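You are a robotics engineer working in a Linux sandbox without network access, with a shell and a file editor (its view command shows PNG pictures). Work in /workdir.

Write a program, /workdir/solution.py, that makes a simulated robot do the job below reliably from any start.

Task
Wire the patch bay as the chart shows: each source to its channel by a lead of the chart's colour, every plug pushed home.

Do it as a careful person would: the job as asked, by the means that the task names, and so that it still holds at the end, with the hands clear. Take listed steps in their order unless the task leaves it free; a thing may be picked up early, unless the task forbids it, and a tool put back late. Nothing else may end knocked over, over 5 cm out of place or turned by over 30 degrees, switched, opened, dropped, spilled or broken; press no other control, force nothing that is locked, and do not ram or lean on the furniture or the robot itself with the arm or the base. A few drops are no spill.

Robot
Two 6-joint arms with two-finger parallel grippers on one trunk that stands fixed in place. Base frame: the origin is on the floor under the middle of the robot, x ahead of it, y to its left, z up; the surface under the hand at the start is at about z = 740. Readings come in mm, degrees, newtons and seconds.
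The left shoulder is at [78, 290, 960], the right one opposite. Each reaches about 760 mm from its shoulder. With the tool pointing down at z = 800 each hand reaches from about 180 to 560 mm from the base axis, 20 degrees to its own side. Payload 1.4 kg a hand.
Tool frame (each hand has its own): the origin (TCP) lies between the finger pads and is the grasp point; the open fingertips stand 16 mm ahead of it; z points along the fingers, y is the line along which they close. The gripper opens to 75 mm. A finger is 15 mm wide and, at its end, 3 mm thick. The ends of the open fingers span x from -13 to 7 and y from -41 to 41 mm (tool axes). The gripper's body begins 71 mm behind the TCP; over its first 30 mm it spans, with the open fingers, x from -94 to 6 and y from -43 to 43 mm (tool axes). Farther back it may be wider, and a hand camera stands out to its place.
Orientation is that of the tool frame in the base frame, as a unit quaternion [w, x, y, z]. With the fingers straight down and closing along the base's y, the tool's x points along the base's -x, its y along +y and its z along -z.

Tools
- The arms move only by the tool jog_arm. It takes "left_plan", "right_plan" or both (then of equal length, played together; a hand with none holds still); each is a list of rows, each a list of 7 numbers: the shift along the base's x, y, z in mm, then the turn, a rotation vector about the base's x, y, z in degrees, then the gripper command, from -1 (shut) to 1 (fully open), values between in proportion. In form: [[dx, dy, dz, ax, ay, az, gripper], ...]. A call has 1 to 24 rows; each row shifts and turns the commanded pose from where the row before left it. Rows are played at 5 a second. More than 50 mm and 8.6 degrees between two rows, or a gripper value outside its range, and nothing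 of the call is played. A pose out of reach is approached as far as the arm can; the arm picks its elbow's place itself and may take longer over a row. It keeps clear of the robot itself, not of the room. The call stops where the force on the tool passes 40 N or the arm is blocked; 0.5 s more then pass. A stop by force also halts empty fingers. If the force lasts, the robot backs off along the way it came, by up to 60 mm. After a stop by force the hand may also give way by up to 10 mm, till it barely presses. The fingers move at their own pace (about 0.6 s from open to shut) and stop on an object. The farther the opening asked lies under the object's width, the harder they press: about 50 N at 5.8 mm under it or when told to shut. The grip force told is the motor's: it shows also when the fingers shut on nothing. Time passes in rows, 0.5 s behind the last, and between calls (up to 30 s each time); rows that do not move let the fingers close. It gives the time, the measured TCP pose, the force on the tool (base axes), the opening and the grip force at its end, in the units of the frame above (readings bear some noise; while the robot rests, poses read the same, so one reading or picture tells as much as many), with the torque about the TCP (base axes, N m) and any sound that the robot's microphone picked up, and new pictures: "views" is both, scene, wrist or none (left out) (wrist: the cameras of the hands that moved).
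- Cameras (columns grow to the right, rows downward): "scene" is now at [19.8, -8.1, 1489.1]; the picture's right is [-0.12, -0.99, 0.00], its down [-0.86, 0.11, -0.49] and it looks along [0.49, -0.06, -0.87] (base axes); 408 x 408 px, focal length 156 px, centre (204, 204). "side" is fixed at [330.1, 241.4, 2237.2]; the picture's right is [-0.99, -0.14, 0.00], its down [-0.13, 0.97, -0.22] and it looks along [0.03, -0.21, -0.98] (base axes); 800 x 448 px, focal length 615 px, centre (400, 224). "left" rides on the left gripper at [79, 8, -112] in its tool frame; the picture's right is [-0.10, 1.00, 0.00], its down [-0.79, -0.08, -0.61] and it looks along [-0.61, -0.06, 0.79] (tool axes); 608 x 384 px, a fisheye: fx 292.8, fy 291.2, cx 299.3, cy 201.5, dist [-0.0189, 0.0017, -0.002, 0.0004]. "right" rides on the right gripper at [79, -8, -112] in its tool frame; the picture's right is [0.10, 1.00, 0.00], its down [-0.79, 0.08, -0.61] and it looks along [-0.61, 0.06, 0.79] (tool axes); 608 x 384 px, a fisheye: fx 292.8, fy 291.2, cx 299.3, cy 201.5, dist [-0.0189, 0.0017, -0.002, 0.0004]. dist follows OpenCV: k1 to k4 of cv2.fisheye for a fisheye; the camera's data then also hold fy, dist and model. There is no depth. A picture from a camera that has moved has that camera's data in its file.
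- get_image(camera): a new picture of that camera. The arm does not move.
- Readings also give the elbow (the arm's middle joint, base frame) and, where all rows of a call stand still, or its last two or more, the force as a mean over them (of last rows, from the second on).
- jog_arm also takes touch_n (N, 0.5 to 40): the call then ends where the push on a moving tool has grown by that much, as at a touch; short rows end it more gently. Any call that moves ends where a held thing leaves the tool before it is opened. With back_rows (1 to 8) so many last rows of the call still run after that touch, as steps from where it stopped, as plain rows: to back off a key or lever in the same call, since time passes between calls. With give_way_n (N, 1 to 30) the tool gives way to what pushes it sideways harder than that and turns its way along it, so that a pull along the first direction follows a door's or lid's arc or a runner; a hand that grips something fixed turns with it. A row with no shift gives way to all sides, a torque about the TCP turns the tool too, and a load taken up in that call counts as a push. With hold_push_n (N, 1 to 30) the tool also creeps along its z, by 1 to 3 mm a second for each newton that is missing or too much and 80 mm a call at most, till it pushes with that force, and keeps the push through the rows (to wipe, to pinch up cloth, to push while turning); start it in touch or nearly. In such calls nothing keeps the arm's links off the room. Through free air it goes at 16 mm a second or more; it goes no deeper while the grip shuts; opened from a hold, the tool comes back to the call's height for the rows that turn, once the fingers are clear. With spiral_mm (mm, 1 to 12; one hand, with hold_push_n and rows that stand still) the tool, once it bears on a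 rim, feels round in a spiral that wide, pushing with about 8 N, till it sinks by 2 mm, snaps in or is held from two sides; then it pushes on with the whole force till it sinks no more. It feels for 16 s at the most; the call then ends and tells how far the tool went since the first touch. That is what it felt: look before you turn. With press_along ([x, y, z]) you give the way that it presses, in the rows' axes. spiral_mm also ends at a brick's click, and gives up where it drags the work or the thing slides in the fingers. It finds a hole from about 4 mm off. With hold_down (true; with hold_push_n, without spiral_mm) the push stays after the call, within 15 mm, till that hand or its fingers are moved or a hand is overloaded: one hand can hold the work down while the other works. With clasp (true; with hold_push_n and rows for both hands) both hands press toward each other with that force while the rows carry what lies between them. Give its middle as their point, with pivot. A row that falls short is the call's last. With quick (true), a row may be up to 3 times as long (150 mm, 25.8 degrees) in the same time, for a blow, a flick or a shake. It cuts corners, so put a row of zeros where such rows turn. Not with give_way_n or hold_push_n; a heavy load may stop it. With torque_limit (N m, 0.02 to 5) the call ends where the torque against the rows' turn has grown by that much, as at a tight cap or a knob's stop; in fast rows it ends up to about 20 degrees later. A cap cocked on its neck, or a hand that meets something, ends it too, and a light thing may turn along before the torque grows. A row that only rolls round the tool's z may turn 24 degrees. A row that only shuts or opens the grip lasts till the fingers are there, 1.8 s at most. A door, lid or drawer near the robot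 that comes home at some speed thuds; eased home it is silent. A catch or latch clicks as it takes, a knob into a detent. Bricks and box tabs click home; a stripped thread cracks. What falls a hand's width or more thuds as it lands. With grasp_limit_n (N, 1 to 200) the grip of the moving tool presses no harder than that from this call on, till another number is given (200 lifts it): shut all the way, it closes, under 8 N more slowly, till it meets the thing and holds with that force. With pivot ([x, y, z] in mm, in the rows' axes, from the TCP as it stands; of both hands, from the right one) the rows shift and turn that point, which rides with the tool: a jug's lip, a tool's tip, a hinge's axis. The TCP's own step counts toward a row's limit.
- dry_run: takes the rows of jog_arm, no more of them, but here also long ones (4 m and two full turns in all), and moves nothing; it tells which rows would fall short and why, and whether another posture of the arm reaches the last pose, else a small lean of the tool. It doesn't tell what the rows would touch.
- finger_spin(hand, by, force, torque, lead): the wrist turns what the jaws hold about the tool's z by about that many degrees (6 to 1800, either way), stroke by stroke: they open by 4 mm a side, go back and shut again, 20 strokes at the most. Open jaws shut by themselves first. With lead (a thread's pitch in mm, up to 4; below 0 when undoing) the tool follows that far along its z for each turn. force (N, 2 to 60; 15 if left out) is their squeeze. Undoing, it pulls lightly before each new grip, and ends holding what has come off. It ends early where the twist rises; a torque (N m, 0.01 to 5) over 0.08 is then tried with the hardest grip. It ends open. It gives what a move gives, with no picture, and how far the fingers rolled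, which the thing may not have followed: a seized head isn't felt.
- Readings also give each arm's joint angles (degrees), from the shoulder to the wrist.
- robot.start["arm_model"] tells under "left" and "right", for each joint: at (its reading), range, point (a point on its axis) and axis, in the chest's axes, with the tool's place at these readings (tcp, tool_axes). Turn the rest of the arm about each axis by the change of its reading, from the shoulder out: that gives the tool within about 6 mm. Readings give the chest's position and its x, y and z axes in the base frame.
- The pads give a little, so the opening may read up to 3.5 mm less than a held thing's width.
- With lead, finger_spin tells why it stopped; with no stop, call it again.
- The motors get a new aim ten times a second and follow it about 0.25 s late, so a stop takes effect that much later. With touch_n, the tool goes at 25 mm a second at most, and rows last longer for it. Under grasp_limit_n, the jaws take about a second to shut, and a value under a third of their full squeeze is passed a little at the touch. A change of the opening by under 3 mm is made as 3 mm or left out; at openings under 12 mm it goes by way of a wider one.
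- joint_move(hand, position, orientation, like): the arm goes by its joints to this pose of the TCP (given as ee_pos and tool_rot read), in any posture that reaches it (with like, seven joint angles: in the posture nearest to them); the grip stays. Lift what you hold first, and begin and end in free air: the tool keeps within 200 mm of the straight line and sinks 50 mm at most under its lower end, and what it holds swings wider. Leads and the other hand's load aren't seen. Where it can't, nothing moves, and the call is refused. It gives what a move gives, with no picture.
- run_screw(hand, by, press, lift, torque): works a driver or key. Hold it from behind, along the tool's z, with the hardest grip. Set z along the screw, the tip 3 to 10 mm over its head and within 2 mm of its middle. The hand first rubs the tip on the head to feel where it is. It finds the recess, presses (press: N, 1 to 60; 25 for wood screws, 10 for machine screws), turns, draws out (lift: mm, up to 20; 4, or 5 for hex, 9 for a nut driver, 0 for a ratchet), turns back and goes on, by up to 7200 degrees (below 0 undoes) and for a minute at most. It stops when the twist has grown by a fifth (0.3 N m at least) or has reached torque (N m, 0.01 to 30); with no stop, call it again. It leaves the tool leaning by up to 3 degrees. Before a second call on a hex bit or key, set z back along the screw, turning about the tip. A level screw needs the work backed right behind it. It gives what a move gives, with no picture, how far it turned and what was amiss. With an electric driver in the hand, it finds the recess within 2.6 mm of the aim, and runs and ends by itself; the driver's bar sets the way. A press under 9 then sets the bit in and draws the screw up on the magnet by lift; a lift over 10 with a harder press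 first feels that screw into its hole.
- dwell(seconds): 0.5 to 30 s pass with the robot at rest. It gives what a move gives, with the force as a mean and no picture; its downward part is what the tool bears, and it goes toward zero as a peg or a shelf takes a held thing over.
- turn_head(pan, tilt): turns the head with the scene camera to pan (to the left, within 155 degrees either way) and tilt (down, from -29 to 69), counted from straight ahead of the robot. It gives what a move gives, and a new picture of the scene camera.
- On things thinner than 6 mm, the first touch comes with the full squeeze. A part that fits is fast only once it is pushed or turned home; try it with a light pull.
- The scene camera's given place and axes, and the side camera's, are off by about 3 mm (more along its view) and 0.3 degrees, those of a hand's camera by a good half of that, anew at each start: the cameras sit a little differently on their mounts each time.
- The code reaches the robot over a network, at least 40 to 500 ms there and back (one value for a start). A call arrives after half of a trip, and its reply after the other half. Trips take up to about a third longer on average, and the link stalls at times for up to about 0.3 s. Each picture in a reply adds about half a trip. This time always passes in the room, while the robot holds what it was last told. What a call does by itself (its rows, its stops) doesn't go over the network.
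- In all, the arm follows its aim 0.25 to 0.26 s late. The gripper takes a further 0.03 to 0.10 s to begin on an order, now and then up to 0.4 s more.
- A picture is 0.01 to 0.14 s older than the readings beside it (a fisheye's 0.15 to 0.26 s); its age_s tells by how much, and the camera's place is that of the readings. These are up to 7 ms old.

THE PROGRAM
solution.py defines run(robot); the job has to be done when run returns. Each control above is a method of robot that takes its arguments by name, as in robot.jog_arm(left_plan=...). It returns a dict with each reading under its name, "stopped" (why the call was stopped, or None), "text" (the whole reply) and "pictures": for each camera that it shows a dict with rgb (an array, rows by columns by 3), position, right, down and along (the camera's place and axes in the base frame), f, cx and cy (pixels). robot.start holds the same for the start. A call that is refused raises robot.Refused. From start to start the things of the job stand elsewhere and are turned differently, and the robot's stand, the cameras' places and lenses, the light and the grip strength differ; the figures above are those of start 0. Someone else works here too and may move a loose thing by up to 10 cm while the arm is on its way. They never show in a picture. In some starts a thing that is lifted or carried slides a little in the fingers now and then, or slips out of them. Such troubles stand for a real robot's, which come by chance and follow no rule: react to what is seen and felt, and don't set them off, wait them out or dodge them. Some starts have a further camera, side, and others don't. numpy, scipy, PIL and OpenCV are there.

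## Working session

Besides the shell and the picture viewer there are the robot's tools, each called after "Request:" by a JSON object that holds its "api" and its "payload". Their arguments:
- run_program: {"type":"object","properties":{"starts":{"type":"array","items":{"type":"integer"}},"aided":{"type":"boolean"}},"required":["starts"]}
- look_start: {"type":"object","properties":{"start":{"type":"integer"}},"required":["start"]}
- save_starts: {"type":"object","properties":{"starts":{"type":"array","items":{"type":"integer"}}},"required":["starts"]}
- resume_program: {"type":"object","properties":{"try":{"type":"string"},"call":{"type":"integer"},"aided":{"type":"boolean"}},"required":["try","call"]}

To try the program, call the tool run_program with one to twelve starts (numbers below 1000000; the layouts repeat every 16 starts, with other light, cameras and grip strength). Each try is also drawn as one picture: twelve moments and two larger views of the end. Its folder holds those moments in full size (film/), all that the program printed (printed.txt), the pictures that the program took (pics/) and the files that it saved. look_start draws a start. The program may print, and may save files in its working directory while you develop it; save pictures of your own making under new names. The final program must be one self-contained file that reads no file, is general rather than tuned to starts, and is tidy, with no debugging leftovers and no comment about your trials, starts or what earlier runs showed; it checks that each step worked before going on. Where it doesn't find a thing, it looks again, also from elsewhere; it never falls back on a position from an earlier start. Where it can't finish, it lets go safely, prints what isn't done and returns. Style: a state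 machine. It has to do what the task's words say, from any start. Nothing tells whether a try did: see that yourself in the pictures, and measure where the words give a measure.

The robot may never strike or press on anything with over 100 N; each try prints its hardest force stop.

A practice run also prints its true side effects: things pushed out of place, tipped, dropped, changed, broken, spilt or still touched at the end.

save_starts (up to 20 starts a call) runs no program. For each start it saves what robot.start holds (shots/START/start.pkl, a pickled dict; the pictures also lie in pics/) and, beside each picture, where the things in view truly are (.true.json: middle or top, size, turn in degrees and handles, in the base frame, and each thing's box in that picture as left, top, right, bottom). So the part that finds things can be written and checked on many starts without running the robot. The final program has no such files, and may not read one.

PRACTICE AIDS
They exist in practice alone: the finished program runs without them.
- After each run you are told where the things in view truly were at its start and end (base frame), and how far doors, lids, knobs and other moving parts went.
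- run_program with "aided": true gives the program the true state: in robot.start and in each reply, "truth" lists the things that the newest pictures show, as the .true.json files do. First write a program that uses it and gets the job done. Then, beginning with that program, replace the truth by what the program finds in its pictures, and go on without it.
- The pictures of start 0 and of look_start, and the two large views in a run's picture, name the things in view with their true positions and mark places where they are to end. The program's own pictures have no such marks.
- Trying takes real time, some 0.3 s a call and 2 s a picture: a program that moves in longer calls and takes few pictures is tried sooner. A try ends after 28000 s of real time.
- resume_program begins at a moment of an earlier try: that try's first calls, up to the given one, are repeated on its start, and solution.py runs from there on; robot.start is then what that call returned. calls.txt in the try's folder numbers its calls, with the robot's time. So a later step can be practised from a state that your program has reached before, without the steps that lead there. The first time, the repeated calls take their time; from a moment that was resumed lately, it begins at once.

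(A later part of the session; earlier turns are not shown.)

Request:
{"api": "run_program", "payload": {"starts": [802,803,804,805,806,807,808,810,811,813,814,815]}}

```text
start 802: the program ran to its end; ended at 2198 s after 833 calls; force stops 1, the hardest at 40 N; side effects: none; picture: runs/030_start802/film.png
truly, at the start (base frame, mm): red patch lead middle [484.0, 257.0, 746.0]; red patch plug middle [518.0, 157.0, 747.0], turned -157.0 degrees; red patch plug middle [483.0, 156.0, 748.0], turned -163.0 degrees; red patch lead middle [344.0, -415.0, 743.0]; red patch plug middle [333.0, -308.0, 747.0], turned 178.0 degrees; red patch plug middle [295.0, -323.0, 747.0], turned 30.0 degrees; red patch lead middle [675.0, -512.0, 743.0]; red patch plug middle [644.0, -409.0, 747.0], turned 147.0 degrees; red patch plug middle [608.0, -428.0, 747.0], turned 173.0 degrees; blue patch lead middle [327.0, 243.0, 743.0]; blue patch plug middle [340.0, 137.0, 747.0], turned 94.0 degrees; blue patch plug middle [300.0, 140.0, 747.0], turned 142.0 degrees; blue patch lead middle [513.0, -564.0, 743.0]; blue patch plug middle [535.0, -459.0, 747.0], turned 14.0 degrees; blue patch plug middle [495.0, -459.0, 747.0], turned 108.0 degrees; blue patch lead middle [310.0, -149.0, 743.0]
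truly, at the end (base frame, mm): red patch lead middle [385.0, 16.0, 783.0]; red patch plug middle [486.0, 34.0, 810.0], turned 92.0 degrees; red patch plug middle [487.0, -10.0, 774.0], turned -89.0 degrees; red patch lead middle [390.0, -52.0, 768.0]; red patch plug middle [488.0, -98.0, 774.0], turned -89.0 degrees; red patch plug middle [487.0, -10.0, 810.0], turned -88.0 degrees; red patch lead middle [388.0, -14.0, 781.0]; red patch plug middle [487.0, -54.0, 810.0], turned 97.0 degrees; red patch plug middle [486.0, 34.0, 774.0], turned -89.0 degrees; blue patch lead middle [393.0, -102.0, 782.0]; blue patch plug middle [489.0, -141.0, 810.0], turned 92.0 degrees; blue patch plug middle [487.0, -54.0, 774.0], turned -90.0 degrees; blue patch lead middle [395.0, -228.0, 783.0]; blue patch plug middle [489.0, -186.0, 810.0], turned 91.0 degrees; blue patch plug middle [491.0, -273.0, 774.0], turned -89.0 degrees; blue patch lead middle [387.0, -141.0, 778.0]
183 SEAT: the right arm: stopped in row 12 (right hand): the force on the tool passed its limit at 40 N (the readings are from after the stop); the commanded pose is now the measured one
421 PICK: the yellow plug isn't where it was
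431 PICK: the yellow plug isn't where it was
441 PICK: the yellow plug isn't where it was
450 PICK: the yellow plug isn't where it was
833 The bay is wired as the chart shows.

start 803: the program ran to its end; ended at 2127 s after 804 calls; force stops 3, the hardest at 40 N; side effects: none; picture: runs/030_start803/film.png
truly, at the start (base frame, mm): red patch lead middle [514.0, 350.0, 743.0]; red patch plug middle [540.0, 247.0, 747.0], turned 50.0 degrees; red patch plug middle [500.0, 244.0, 747.0], turned 168.0 degrees; red patch lead middle [329.0, -291.0, 743.0]; red patch plug middle [369.0, -191.0, 747.0], turned 108.0 degrees; red patch plug middle [330.0, -184.0, 747.0], turned 135.0 degrees; red patch lead middle [625.0, -451.0, 743.0]; red patch plug middle [667.0, -353.0, 747.0], turned 106.0 degrees; red patch plug middle [628.0, -344.0, 747.0], turned 133.0 degrees; blue patch lead middle [385.0, 324.0, 743.0]; blue patch plug middle [382.0, 218.0, 747.0], turned -7.0 degrees; blue patch plug middle [343.0, 224.0, 747.0], turned 155.0 degrees; blue patch lead middle [542.0, -421.0, 743.0]; blue patch plug middle [553.0, -315.0, 747.0], turned 20.0 degrees; blue patch plug middle [514.0, -318.0, 747.0], turned 113.0 degrees; blue patch lead middle [334.0, -35.0, 743.0]
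truly, at the end (base frame, mm): red patch lead middle [385.0, 109.0, 779.0]; red patch plug middle [486.0, 136.0, 810.0], turned 93.0 degrees; red patch plug middle [488.0, 92.0, 774.0], turned 92.0 degrees; red patch lead middle [398.0, 49.0, 774.0]; red patch plug middle [488.0, 92.0, 810.0], turned 87.0 degrees; red patch plug middle [491.0, 4.0, 774.0], turned -86.0 degrees; red patch lead middle [415.0, 85.0, 774.0]; red patch plug middle [486.0, 136.0, 774.0], turned 92.0 degrees; red patch plug middle [489.0, 48.0, 810.0], turned 83.0 degrees; blue patch lead middle [391.0, -39.0, 776.0]; blue patch plug middle [491.0, 4.0, 810.0], turned -97.0 degrees; blue patch plug middle [494.0, -84.0, 774.0], turned -88.0 degrees; blue patch lead middle [403.0, -125.0, 775.0]; blue patch plug middle [494.0, -84.0, 810.0], turned 87.0 degrees; blue patch plug middle [498.0, -172.0, 774.0], turned -86.0 degrees; blue patch lead middle [392.0, -3.0, 770.0]
334 SEAT: the right arm: stopped in row 7 (right hand): the force on the tool passed its limit at 40 N (the readings are from after the stop); the commanded pose is now the measured one
531 SEAT: the right arm: stopped in row 7 (right hand): the force on the tool passed its limit at 40 N (the readings are from after the stop); the commanded pose is now the measured one
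627 SEAT: the left arm: stopped in row 14 (left hand): the force on the tool passed its limit at 40 N (the readings are from after the stop); the commanded pose is now the measured one
804 The bay is wired as the chart shows.

start 804: the program ran to its end; ended at 2374 s after 871 calls; force stops 3, the hardest at 40 N; side effects: none; picture: runs/030_start804/film.png
truly, at the start (base frame, mm): red patch lead middle [423.0, 119.0, 743.0]; red patch plug middle [427.0, 12.0, 747.0], turned 67.0 degrees; red patch plug middle [387.0, 19.0, 747.0], turned 137.0 degrees; red patch lead middle [302.0, -432.0, 743.0]; red patch plug middle [322.0, -327.0, 747.0], turned 119.0 degrees; red patch plug middle [282.0, -327.0, 747.0], turned 145.0 degrees; red patch lead middle [574.0, -537.0, 743.0]; red patch plug middle [627.0, -444.0, 747.0], turned 104.0 degrees; red patch plug middle [590.0, -431.0, 747.0], turned 112.0 degrees; blue patch lead middle [320.0, 231.0, 743.0]; blue patch plug middle [360.0, 132.0, 747.0], turned 23.0 degrees; blue patch plug middle [321.0, 124.0, 747.0], turned 133.0 degrees; blue patch lead middle [518.0, -530.0, 743.0]; blue patch plug middle [545.0, -427.0, 747.0], turned 10.0 degrees; blue patch plug middle [506.0, -424.0, 747.0], turned 108.0 degrees; blue patch lead middle [407.0, -241.0, 743.0]
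truly, at the end (base frame, mm): red patch lead middle [407.0, -74.0, 777.0]; red patch plug middle [502.0, -17.0, 810.0], turned 98.0 degrees; red patch plug middle [513.0, -104.0, 774.0], turned 117.0 degrees; red patch lead middle [402.0, -35.0, 777.0]; red patch plug middle [508.0, -61.0, 810.0], turned -82.0 degrees; red patch plug middle [497.0, 27.0, 774.0], turned -83.0 degrees; red patch lead middle [399.0, -7.0, 776.0]; red patch plug middle [502.0, -17.0, 774.0], turned -83.0 degrees; red patch plug middle [497.0, 27.0, 810.0], turned -81.0 degrees; blue patch lead middle [425.0, -159.0, 778.0]; blue patch plug middle [523.0, -192.0, 774.0], turned 96.0 degrees; blue patch plug middle [513.0, -104.0, 810.0], turned -105.0 degrees; blue patch lead middle [434.0, -240.0, 779.0]; blue patch plug middle [523.0, -192.0, 810.0], turned 96.0 degrees; blue patch plug middle [533.0, -279.0, 774.0], turned -80.0 degrees; blue patch lead middle [423.0, -133.0, 766.0]
204 SHOVE: the left arm: stopped in row 14 (left hand): the force on the tool passed its limit at 40 N (the readings are from after the stop); the commanded pose is now the measured one
219 REGRIP: the yellow plug doesn't show between the fingers
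236 SHOVE: the left arm: stopped in row 4 (left hand): the held thing left the tool; the commanded pose is now the measured one
251 REGRIP: the left arm: stopped in row 1 (left hand): the force on the tool passed its limit at 40 N (the readings are from after the stop); the commanded pose is now the measured one
271 SHOVE: the left arm: stopped in row 14 (left hand): the force on the tool passed its limit at 40 N (the readings are from after the stop); the commanded pose is now the measured one
871 The bay is wired as the chart shows.

start 805: the program ran to its end; ended at 3107 s after 941 calls; force stops 0; side effects: none; picture: runs/030_start805/film.png
truly, at the start (base frame, mm): red patch lead middle [510.0, 418.0, 743.0]; red patch plug middle [538.0, 315.0, 747.0], turned 124.0 degrees; red patch plug middle [498.0, 311.0, 747.0], turned 141.0 degrees; red patch lead middle [291.0, -333.0, 743.0]; red patch plug middle [333.0, -234.0, 747.0], turned 106.0 degrees; red patch plug middle [294.0, -226.0, 747.0], turned 133.0 degrees; red patch lead middle [663.0, -409.0, 743.0]; red patch plug middle [657.0, -302.0, 747.0], turned 133.0 degrees; red patch plug middle [618.0, -312.0, 747.0], turned 159.0 degrees; blue patch lead middle [343.0, 351.0, 743.0]; blue patch plug middle [356.0, 244.0, 747.0], turned 8.0 degrees; blue patch plug middle [316.0, 247.0, 747.0], turned 118.0 degrees; blue patch lead middle [539.0, -403.0, 743.0]; blue patch plug middle [560.0, -298.0, 747.0], turned 15.0 degrees; blue patch plug middle [520.0, -297.0, 747.0], turned 108.0 degrees; blue patch lead middle [395.0, -113.0, 743.0]
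truly, at the end (base frame, mm): red patch lead middle [361.0, 119.0, 789.0]; red patch plug middle [460.0, 93.0, 810.0], turned 95.0 degrees; red patch plug middle [452.0, 181.0, 774.0], turned 96.0 degrees; red patch lead middle [365.0, 82.0, 778.0]; red patch plug middle [456.0, 137.0, 810.0], turned 93.0 degrees; red patch plug middle [464.0, 49.0, 774.0], turned 95.0 degrees; red patch lead middle [357.0, 134.0, 784.0]; red patch plug middle [456.0, 137.0, 774.0], turned 94.0 degrees; red patch plug middle [452.0, 181.0, 810.0], turned 94.0 degrees; blue patch lead middle [367.0, 42.0, 789.0]; blue patch plug middle [467.0, 6.0, 810.0], turned 95.0 degrees; blue patch plug middle [460.0, 93.0, 774.0], turned -85.0 degrees; blue patch lead middle [380.0, -88.0, 782.0]; blue patch plug middle [471.0, -38.0, 810.0], turned 96.0 degrees; blue patch plug middle [478.0, -126.0, 774.0], turned 93.0 degrees; blue patch lead middle [374.0, 19.0, 767.0]
430 ENTER: the bay's front doesn't show
525 SEAT: the yellow plug doesn't show between the fingers
736 PICK: the yellow plug isn't where it was
747 PICK: the yellow plug isn't where it was
758 PICK: the yellow plug isn't where it was
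941 Not done: source 8 lacks its yellow plug; channel 9 lacks its yellow plug

start 806: the program ran to its end; ended at 2371 s after 868 calls; force stops 1, the hardest at 40 N; side effects: none; picture: runs/030_start806/film.png
truly, at the start (base frame, mm): red patch lead middle [575.0, 193.0, 743.0]; red patch plug middle [595.0, 88.0, 747.0], turned 130.0 degrees; red patch plug middle [555.0, 88.0, 747.0], turned 128.0 degrees; red patch lead middle [440.0, -463.0, 743.0]; red patch plug middle [433.0, -354.0, 747.0], turned 34.0 degrees; red patch plug middle [395.0, -368.0, 747.0], turned -175.0 degrees; red patch lead middle [634.0, -578.0, 745.0]; red patch plug middle [704.0, -497.0, 747.0], turned 148.0 degrees; red patch plug middle [684.0, -486.0, 747.0], turned 142.0 degrees; blue patch lead middle [381.0, 142.0, 743.0]; blue patch plug middle [412.0, 40.0, 747.0], turned 18.0 degrees; blue patch plug middle [372.0, 35.0, 747.0], turned 128.0 degrees; blue patch lead middle [578.0, -607.0, 745.0]; blue patch plug middle [593.0, -505.0, 747.0], turned 5.0 degrees; blue patch plug middle [559.0, -499.0, 747.0], turned 1.0 degrees; blue patch lead middle [457.0, -175.0, 743.0]
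truly, at the end (base frame, mm): red patch lead middle [390.0, -54.0, 778.0]; red patch plug middle [489.0, -21.0, 810.0], turned -84.0 degrees; red patch plug middle [495.0, -65.0, 774.0], turned 97.0 degrees; red patch lead middle [405.0, -114.0, 778.0]; red patch plug middle [495.0, -65.0, 810.0], turned 85.0 degrees; red patch plug middle [506.0, -152.0, 774.0], turned -83.0 degrees; red patch lead middle [396.0, -84.0, 773.0]; red patch plug middle [500.0, -109.0, 810.0], turned -79.0 degrees; red patch plug middle [489.0, -21.0, 774.0], turned -82.0 degrees; blue patch lead middle [419.0, -206.0, 776.0]; blue patch plug middle [516.0, -240.0, 774.0], turned 97.0 degrees; blue patch plug middle [506.0, -152.0, 810.0], turned 100.0 degrees; blue patch lead middle [422.0, -290.0, 773.0]; blue patch plug middle [528.0, -327.0, 774.0], turned 96.0 degrees; blue patch plug middle [517.0, -240.0, 810.0], turned -78.0 degrees; blue patch lead middle [410.0, -168.0, 767.0]
187 SEAT: the right arm: stopped in row 8 (right hand): the force on the tool passed its limit at 40 N (the readings are from after the stop); the commanded pose is now the measured one
548 UNPLUG: the right arm: stopped in row 13 (right hand): the held thing left the tool; the commanded pose is now the measured one
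669 PICK: the red plug sits badly in the fingers
868 Not done: source 9 lacks its yellow plug

start 807: the program ran to its end; ended at 2470 s after 834 calls; force stops 1, the hardest at 40 N; side effects: none; picture: runs/030_start807/film.png
truly, at the start (base frame, mm): red patch lead middle [544.0, 390.0, 744.0]; red patch plug middle [551.0, 282.0, 747.0], turned 53.0 degrees; red patch plug middle [518.0, 291.0, 747.0], turned -122.0 degrees; red patch lead middle [339.0, -335.0, 743.0]; red patch plug middle [374.0, -233.0, 747.0], turned 111.0 degrees; red patch plug middle [334.0, -228.0, 747.0], turned 137.0 degrees; red patch lead middle [672.0, -411.0, 743.0]; red patch plug middle [639.0, -309.0, 747.0], turned 148.0 degrees; red patch plug middle [604.0, -328.0, 747.0], turned 174.0 degrees; blue patch lead middle [269.0, 282.0, 743.0]; blue patch plug middle [333.0, 196.0, 747.0], turned -156.0 degrees; blue patch plug middle [297.0, 178.0, 747.0], turned -156.0 degrees; blue patch lead middle [535.0, -460.0, 743.0]; blue patch plug middle [554.0, -354.0, 747.0], turned 16.0 degrees; blue patch plug middle [514.0, -355.0, 747.0], turned 109.0 degrees; blue patch lead middle [347.0, -54.0, 743.0]
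truly, at the end (base frame, mm): red patch lead middle [406.0, 93.0, 781.0]; red patch plug middle [502.0, 139.0, 774.0], turned -94.0 degrees; red patch plug middle [491.0, 52.0, 810.0], turned -96.0 degrees; red patch lead middle [398.0, 70.0, 777.0]; red patch plug middle [497.0, 95.0, 810.0], turned -93.0 degrees; red patch plug middle [486.0, 8.0, 774.0], turned -97.0 degrees; red patch lead middle [400.0, 134.0, 789.0]; red patch plug middle [502.0, 139.0, 810.0], turned -99.0 degrees; red patch plug middle [495.0, 96.0, 774.0], turned -97.0 degrees; blue patch lead middle [387.0, -20.0, 782.0]; blue patch plug middle [475.0, -79.0, 774.0], turned -98.0 degrees; blue patch plug middle [486.0, 8.0, 810.0], turned -97.0 degrees; blue patch lead middle [375.0, -107.0, 781.0]; blue patch plug middle [475.0, -79.0, 810.0], turned 79.0 degrees; blue patch plug middle [464.0, -166.0, 774.0], turned -97.0 degrees; blue patch lead middle [390.0, 7.0, 765.0]
210 SHOVE: the left arm: stopped in row 14 (left hand): the held thing left the tool; the commanded pose is now the measured one
224 REGRIP: the left arm: stopped in row 8 (left hand): the force on the tool passed its limit at 40 N (the readings are from after the stop); the commanded pose is now the measured one
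483 SHOVE: the left arm: stopped in row 1 (right hand): the held thing left the tool; the commanded pose is now the measured one
781 PICK: the red plug sits badly in the fingers
834 The bay is wired as the chart shows.

start 808: the program ran to its end; ended at 1930 s after 721 calls; force stops 0; side effects: none; picture: runs/030_start808/film.png
truly, at the start (base frame, mm): red patch lead middle [482.0, 315.0, 743.0]; red patch plug middle [495.0, 209.0, 747.0], turned 116.0 degrees; red patch plug middle [455.0, 212.0, 747.0], turned 132.0 degrees; red patch lead middle [272.0, -364.0, 743.0]; red patch plug middle [329.0, -274.0, 747.0], turned 98.0 degrees; red patch plug middle [292.0, -259.0, 747.0], turned 124.0 degrees; red patch lead middle [560.0, -495.0, 743.0]; red patch plug middle [614.0, -403.0, 747.0], turned 100.0 degrees; red patch plug middle [576.0, -389.0, 747.0], turned 126.0 degrees; blue patch lead middle [271.0, 193.0, 743.0]; blue patch plug middle [307.0, 92.0, 747.0], turned 21.0 degrees; blue patch plug middle [267.0, 86.0, 747.0], turned 130.0 degrees; blue patch lead middle [477.0, -487.0, 743.0]; blue patch plug middle [505.0, -384.0, 747.0], turned 11.0 degrees; blue patch plug middle [465.0, -381.0, 747.0], turned 104.0 degrees; blue patch lead middle [371.0, -68.0, 743.0]
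truly, at the end (base frame, mm): red patch lead middle [342.0, 61.0, 777.0]; red patch plug middle [443.0, 85.0, 810.0], turned 92.0 degrees; red patch plug middle [443.0, 41.0, 774.0], turned 91.0 degrees; red patch lead middle [341.0, 35.0, 779.0]; red patch plug middle [444.0, -3.0, 810.0], turned -87.0 degrees; red patch plug middle [443.0, 85.0, 774.0], turned -89.0 degrees; red patch lead middle [342.0, -8.0, 778.0]; red patch plug middle [444.0, -47.0, 774.0], turned 91.0 degrees; red patch plug middle [443.0, 41.0, 810.0], turned -84.0 degrees; blue patch lead middle [348.0, -49.0, 786.0]; blue patch plug middle [445.0, -91.0, 810.0], turned 91.0 degrees; blue patch plug middle [444.0, -3.0, 774.0], turned -92.0 degrees; blue patch lead middle [352.0, -174.0, 784.0]; blue patch plug middle [445.0, -135.0, 810.0], turned 90.0 degrees; blue patch plug middle [446.0, -223.0, 774.0], turned -88.0 degrees; blue patch lead middle [349.0, -81.0, 767.0]
721 The bay is wired as the chart shows.

start 810: the program ran to its end; ended at 2189 s after 846 calls; force stops 2, the hardest at 40 N; side effects: none; picture: runs/030_start810/film.png
truly, at the start (base frame, mm): red patch lead middle [524.0, 401.0, 747.0]; red patch plug middle [567.0, 307.0, 747.0], turned -151.0 degrees; red patch plug middle [528.0, 299.0, 748.0], turned -163.0 degrees; red patch lead middle [445.0, -248.0, 743.0]; red patch plug middle [452.0, -141.0, 747.0], turned 126.0 degrees; red patch plug middle [413.0, -146.0, 747.0], turned 132.0 degrees; red patch lead middle [663.0, -417.0, 743.0]; red patch plug middle [677.0, -310.0, 747.0], turned 23.0 degrees; red patch plug middle [645.0, -313.0, 747.0], turned 7.0 degrees; blue patch lead middle [379.0, 346.0, 745.0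]; blue patch plug middle [384.0, 240.0, 747.0], turned 174.0 degrees; blue patch plug middle [353.0, 242.0, 747.0], turned 175.0 degrees; blue patch lead middle [575.0, -373.0, 743.0]; blue patch plug middle [595.0, -268.0, 747.0], turned 12.0 degrees; blue patch plug middle [555.0, -268.0, 747.0], turned 110.0 degrees; blue patch lead middle [399.0, -20.0, 743.0]
truly, at the end (base frame, mm): red patch lead middle [405.0, 116.0, 777.0]; red patch plug middle [490.0, 176.0, 774.0], turned -82.0 degrees; red patch plug middle [500.0, 89.0, 810.0], turned -81.0 degrees; red patch lead middle [405.0, 76.0, 780.0]; red patch plug middle [495.0, 132.0, 810.0], turned 95.0 degrees; red patch plug middle [505.0, 45.0, 774.0], turned 97.0 degrees; red patch lead middle [394.0, 149.0, 779.0]; red patch plug middle [490.0, 176.0, 810.0], turned -80.0 degrees; red patch plug middle [495.0, 133.0, 774.0], turned -84.0 degrees; blue patch lead middle [421.0, 21.0, 778.0]; blue patch plug middle [500.0, 89.0, 774.0], turned -84.0 degrees; blue patch plug middle [510.0, 2.0, 810.0], turned -84.0 degrees; blue patch lead middle [426.0, -94.0, 780.0]; blue patch plug middle [515.0, -43.0, 810.0], turned 96.0 degrees; blue patch plug middle [525.0, -130.0, 774.0], turned -82.0 degrees; blue patch lead middle [416.0, 7.0, 766.0]
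117 SEAT: the right arm: stopped in row 7 (right hand): the force on the tool passed its limit at 40 N (the readings are from after the stop); the commanded pose is now the measured one
247 PICK: the blue plug isn't where it was
277 SEAT: the right arm: stopped in row 8 (right hand): the force on the tool passed its limit at 40 N (the readings are from after the stop); the commanded pose is now the measured one
700 PICK: the yellow plug isn't where it was
718 PICK: the yellow plug sits badly in the fingers
846 The bay is wired as the chart shows.

start 811: the program ran to its end; ended at 1966 s after 745 calls; force stops 0; side effects: none; picture: runs/030_start811/film.png
truly, at the start (base frame, mm): red patch lead middle [541.0, 205.0, 743.0]; red patch plug middle [551.0, 99.0, 747.0], turned 115.0 degrees; red patch plug middle [511.0, 102.0, 747.0], turned 131.0 degrees; red patch lead middle [293.0, -464.0, 743.0]; red patch plug middle [354.0, -376.0, 747.0], turned 95.0 degrees; red patch plug middle [317.0, -360.0, 747.0], turned 121.0 degrees; red patch lead middle [681.0, -596.0, 743.0]; red patch plug middle [686.0, -489.0, 747.0], turned 127.0 degrees; red patch plug middle [647.0, -494.0, 747.0], turned 154.0 degrees; blue patch lead middle [382.0, 93.0, 747.0]; blue patch plug middle [384.0, -15.0, 747.0], turned 169.0 degrees; blue patch plug middle [345.0, -8.0, 747.0], turned 169.0 degrees; blue patch lead middle [549.0, -599.0, 743.0]; blue patch plug middle [566.0, -493.0, 747.0], turned 17.0 degrees; blue patch plug middle [526.0, -494.0, 747.0], turned 111.0 degrees; blue patch lead middle [395.0, -231.0, 743.0]
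truly, at the end (base frame, mm): red patch lead middle [367.0, -40.0, 777.0]; red patch plug middle [468.0, -19.0, 810.0], turned 93.0 degrees; red patch plug middle [468.0, -63.0, 774.0], turned 90.0 degrees; red patch lead middle [367.0, -69.0, 776.0]; red patch plug middle [468.0, -107.0, 810.0], turned -88.0 degrees; red patch plug middle [468.0, -19.0, 774.0], turned -90.0 degrees; red patch lead middle [368.0, -107.0, 775.0]; red patch plug middle [468.0, -151.0, 774.0], turned -90.0 degrees; red patch plug middle [468.0, -63.0, 810.0], turned -89.0 degrees; blue patch lead middle [378.0, -279.0, 769.0]; blue patch plug middle [468.0, -327.0, 774.0], turned 90.0 degrees; blue patch plug middle [468.0, -239.0, 810.0], turned 92.0 degrees; blue patch lead middle [371.0, -153.0, 777.0]; blue patch plug middle [468.0, -107.0, 774.0], turned 90.0 degrees; blue patch plug middle [468.0, -195.0, 810.0], turned 89.0 degrees; blue patch lead middle [368.0, -191.0, 774.0]
309 PICK: the fingers didn't close on the plug alone
745 The bay is wired as the chart shows.

start 813: the program ran to its end; ended at 2180 s after 772 calls; force stops 0; side effects: none; picture: runs/030_start813/film.png
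truly, at the start (base frame, mm): red patch lead middle [540.0, 349.0, 743.0]; red patch plug middle [544.0, 242.0, 747.0], turned 111.0 degrees; red patch plug middle [504.0, 249.0, 747.0], turned 127.0 degrees; red patch lead middle [375.0, -298.0, 743.0]; red patch plug middle [372.0, -191.0, 747.0], turned 93.0 degrees; red patch plug middle [333.0, -199.0, 747.0], turned -171.0 degrees; red patch lead middle [666.0, -450.0, 743.0]; red patch plug middle [694.0, -347.0, 747.0], turned 115.0 degrees; red patch plug middle [654.0, -344.0, 747.0], turned 141.0 degrees; blue patch lead middle [315.0, 366.0, 744.0]; blue patch plug middle [333.0, 261.0, 747.0], turned -85.0 degrees; blue patch plug middle [293.0, 262.0, 747.0], turned 146.0 degrees; blue patch lead middle [560.0, -457.0, 743.0]; blue patch plug middle [569.0, -350.0, 747.0], turned 21.0 degrees; blue patch plug middle [529.0, -355.0, 747.0], turned 115.0 degrees; blue patch lead middle [308.0, -139.0, 743.0]
truly, at the end (base frame, mm): red patch lead middle [362.0, 100.0, 775.0]; red patch plug middle [450.0, 56.0, 810.0], turned 87.0 degrees; red patch plug middle [457.0, 143.0, 774.0], turned 89.0 degrees; red patch lead middle [352.0, 60.0, 775.0]; red patch plug middle [454.0, 99.0, 810.0], turned 87.0 degrees; red patch plug middle [447.0, 11.0, 774.0], turned 86.0 degrees; red patch lead middle [359.0, 136.0, 775.0]; red patch plug middle [457.0, 143.0, 810.0], turned -91.0 degrees; red patch plug middle [454.0, 100.0, 774.0], turned -94.0 degrees; blue patch lead middle [360.0, 5.0, 779.0]; blue patch plug middle [450.0, 56.0, 774.0], turned -94.0 degrees; blue patch plug middle [444.0, -32.0, 810.0], turned -95.0 degrees; blue patch lead middle [340.0, -119.0, 785.0]; blue patch plug middle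 [441.0, -76.0, 810.0], turned 82.0 degrees; blue patch plug middle [435.0, -164.0, 774.0], turned -93.0 degrees; blue patch lead middle [350.0, -15.0, 766.0]
172 PICK: the yellow plug sits badly in the fingers
175 SHIFT: the left arm: the arm can't take that pose from this posture
176 RECOVER: the left arm: the arm can't take that pose from this posture
177 RECOVER: the left arm: the arm can't take that pose from this posture
772 The bay is wired as the chart shows.

start 814: the program ran to its end; ended at 2017 s after 779 calls; force stops 2, the hardest at 40 N; side effects: none; picture: runs/030_start814/film.png
truly, at the start (base frame, mm): red patch lead middle [521.0, 255.0, 743.0]; red patch plug middle [537.0, 150.0, 747.0], turned 117.0 degrees; red patch plug middle [497.0, 151.0, 747.0], turned 134.0 degrees; red patch lead middle [356.0, -462.0, 743.0]; red patch plug middle [358.0, -355.0, 747.0], turned 133.0 degrees; red patch plug middle [319.0, -362.0, 747.0], turned 141.0 degrees; red patch lead middle [670.0, -539.0, 743.0]; red patch plug middle [654.0, -433.0, 747.0], turned 138.0 degrees; red patch plug middle [617.0, -446.0, 747.0], turned 165.0 degrees; blue patch lead middle [281.0, 154.0, 743.0]; blue patch plug middle [342.0, 66.0, 747.0], turned 36.0 degrees; blue patch plug middle [306.0, 50.0, 747.0], turned 172.0 degrees; blue patch lead middle [508.0, -577.0, 745.0]; blue patch plug middle [555.0, -487.0, 747.0], turned 160.0 degrees; blue patch plug middle [526.0, -468.0, 747.0], turned -15.0 degrees; blue patch lead middle [400.0, -312.0, 743.0]
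truly, at the end (base frame, mm): red patch lead middle [381.0, 17.0, 776.0]; red patch plug middle [482.0, 40.0, 810.0], turned 90.0 degrees; red patch plug middle [483.0, -4.0, 774.0], turned 91.0 degrees; red patch lead middle [383.0, -49.0, 775.0]; red patch plug middle [484.0, -92.0, 774.0], turned -89.0 degrees; red patch plug middle [483.0, -4.0, 810.0], turned -87.0 degrees; red patch lead middle [384.0, -5.0, 779.0]; red patch plug middle [482.0, 40.0, 774.0], turned 91.0 degrees; red patch plug middle [483.0, -48.0, 810.0], turned -86.0 degrees; blue patch lead middle [385.0, -136.0, 773.0]; blue patch plug middle [484.0, -92.0, 810.0], turned 93.0 degrees; blue patch plug middle [485.0, -180.0, 774.0], turned 91.0 degrees; blue patch lead middle [384.0, -98.0, 775.0]; blue patch plug middle [485.0, -136.0, 810.0], turned 88.0 degrees; blue patch plug middle [483.0, -48.0, 774.0], turned -89.0 degrees; blue patch lead middle [386.0, -223.0, 773.0]
76 SEAT: the right arm: stopped in row 17 (right hand): the arm was blocked; the commanded pose is now the measured one
223 SEAT: the left arm: stopped in row 7 (left hand): the force on the tool passed its limit at 40 N (the readings are from after the stop); the commanded pose is now the measured one
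433 SEAT: the right arm: stopped in row 12 (right hand): the force on the tool passed its limit at 40 N (the readings are from after the stop); the commanded pose is now the measured one
506 PICK: the fingers didn't close on the plug alone
513 PICK: the yellow plug isn't where it was
779 The bay is wired as the chart shows.

start 815: the program ran to its end; ended at 2060 s after 715 calls; force stops 0; side effects: none; picture: runs/030_start815/film.png
truly, at the start (base frame, mm): red patch lead middle [403.0, 229.0, 743.0]; red patch plug middle [449.0, 132.0, 747.0], turned 135.0 degrees; red patch plug middle [410.0, 122.0, 747.0], turned 150.0 degrees; red patch lead middle [325.0, -327.0, 743.0]; red patch plug middle [355.0, -224.0, 747.0], turned 114.0 degrees; red patch plug middle [315.0, -220.0, 747.0], turned 140.0 degrees; red patch lead middle [674.0, -441.0, 743.0]; red patch plug middle [715.0, -342.0, 747.0], turned 107.0 degrees; red patch plug middle [675.0, -334.0, 747.0], turned 134.0 degrees; blue patch lead middle [328.0, 347.0, 743.0]; blue patch plug middle [360.0, 245.0, 747.0], turned 19.0 degrees; blue patch plug middle [321.0, 240.0, 747.0], turned 129.0 degrees; blue patch lead middle [516.0, -454.0, 743.0]; blue patch plug middle [538.0, -350.0, 747.0], turned 14.0 degrees; blue patch plug middle [498.0, -349.0, 747.0], turned 107.0 degrees; blue patch lead middle [409.0, -93.0, 743.0]
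truly, at the end (base frame, mm): red patch lead middle [390.0, 101.0, 765.0]; red patch plug middle [485.0, 126.0, 810.0], turned 94.0 degrees; red patch plug middle [486.0, 82.0, 774.0], turned -90.0 degrees; red patch lead middle [393.0, 43.0, 775.0]; red patch plug middle [486.0, 82.0, 810.0], turned 79.0 degrees; red patch plug middle [486.0, -6.0, 774.0], turned -89.0 degrees; red patch lead middle [390.0, 85.0, 783.0]; red patch plug middle [485.0, 126.0, 774.0], turned -91.0 degrees; red patch plug middle [486.0, 38.0, 810.0], turned -85.0 degrees; blue patch lead middle [385.0, -46.0, 776.0]; blue patch plug middle [486.0, -6.0, 810.0], turned -93.0 degrees; blue patch plug middle [487.0, -94.0, 774.0], turned -90.0 degrees; blue patch lead middle [395.0, -132.0, 774.0]; blue patch plug middle [487.0, -94.0, 810.0], turned 87.0 degrees; blue patch plug middle [487.0, -182.0, 774.0], turned -88.0 degrees; blue patch lead middle [387.0, -11.0, 771.0]
715 The bay is wired as the chart shows.
```

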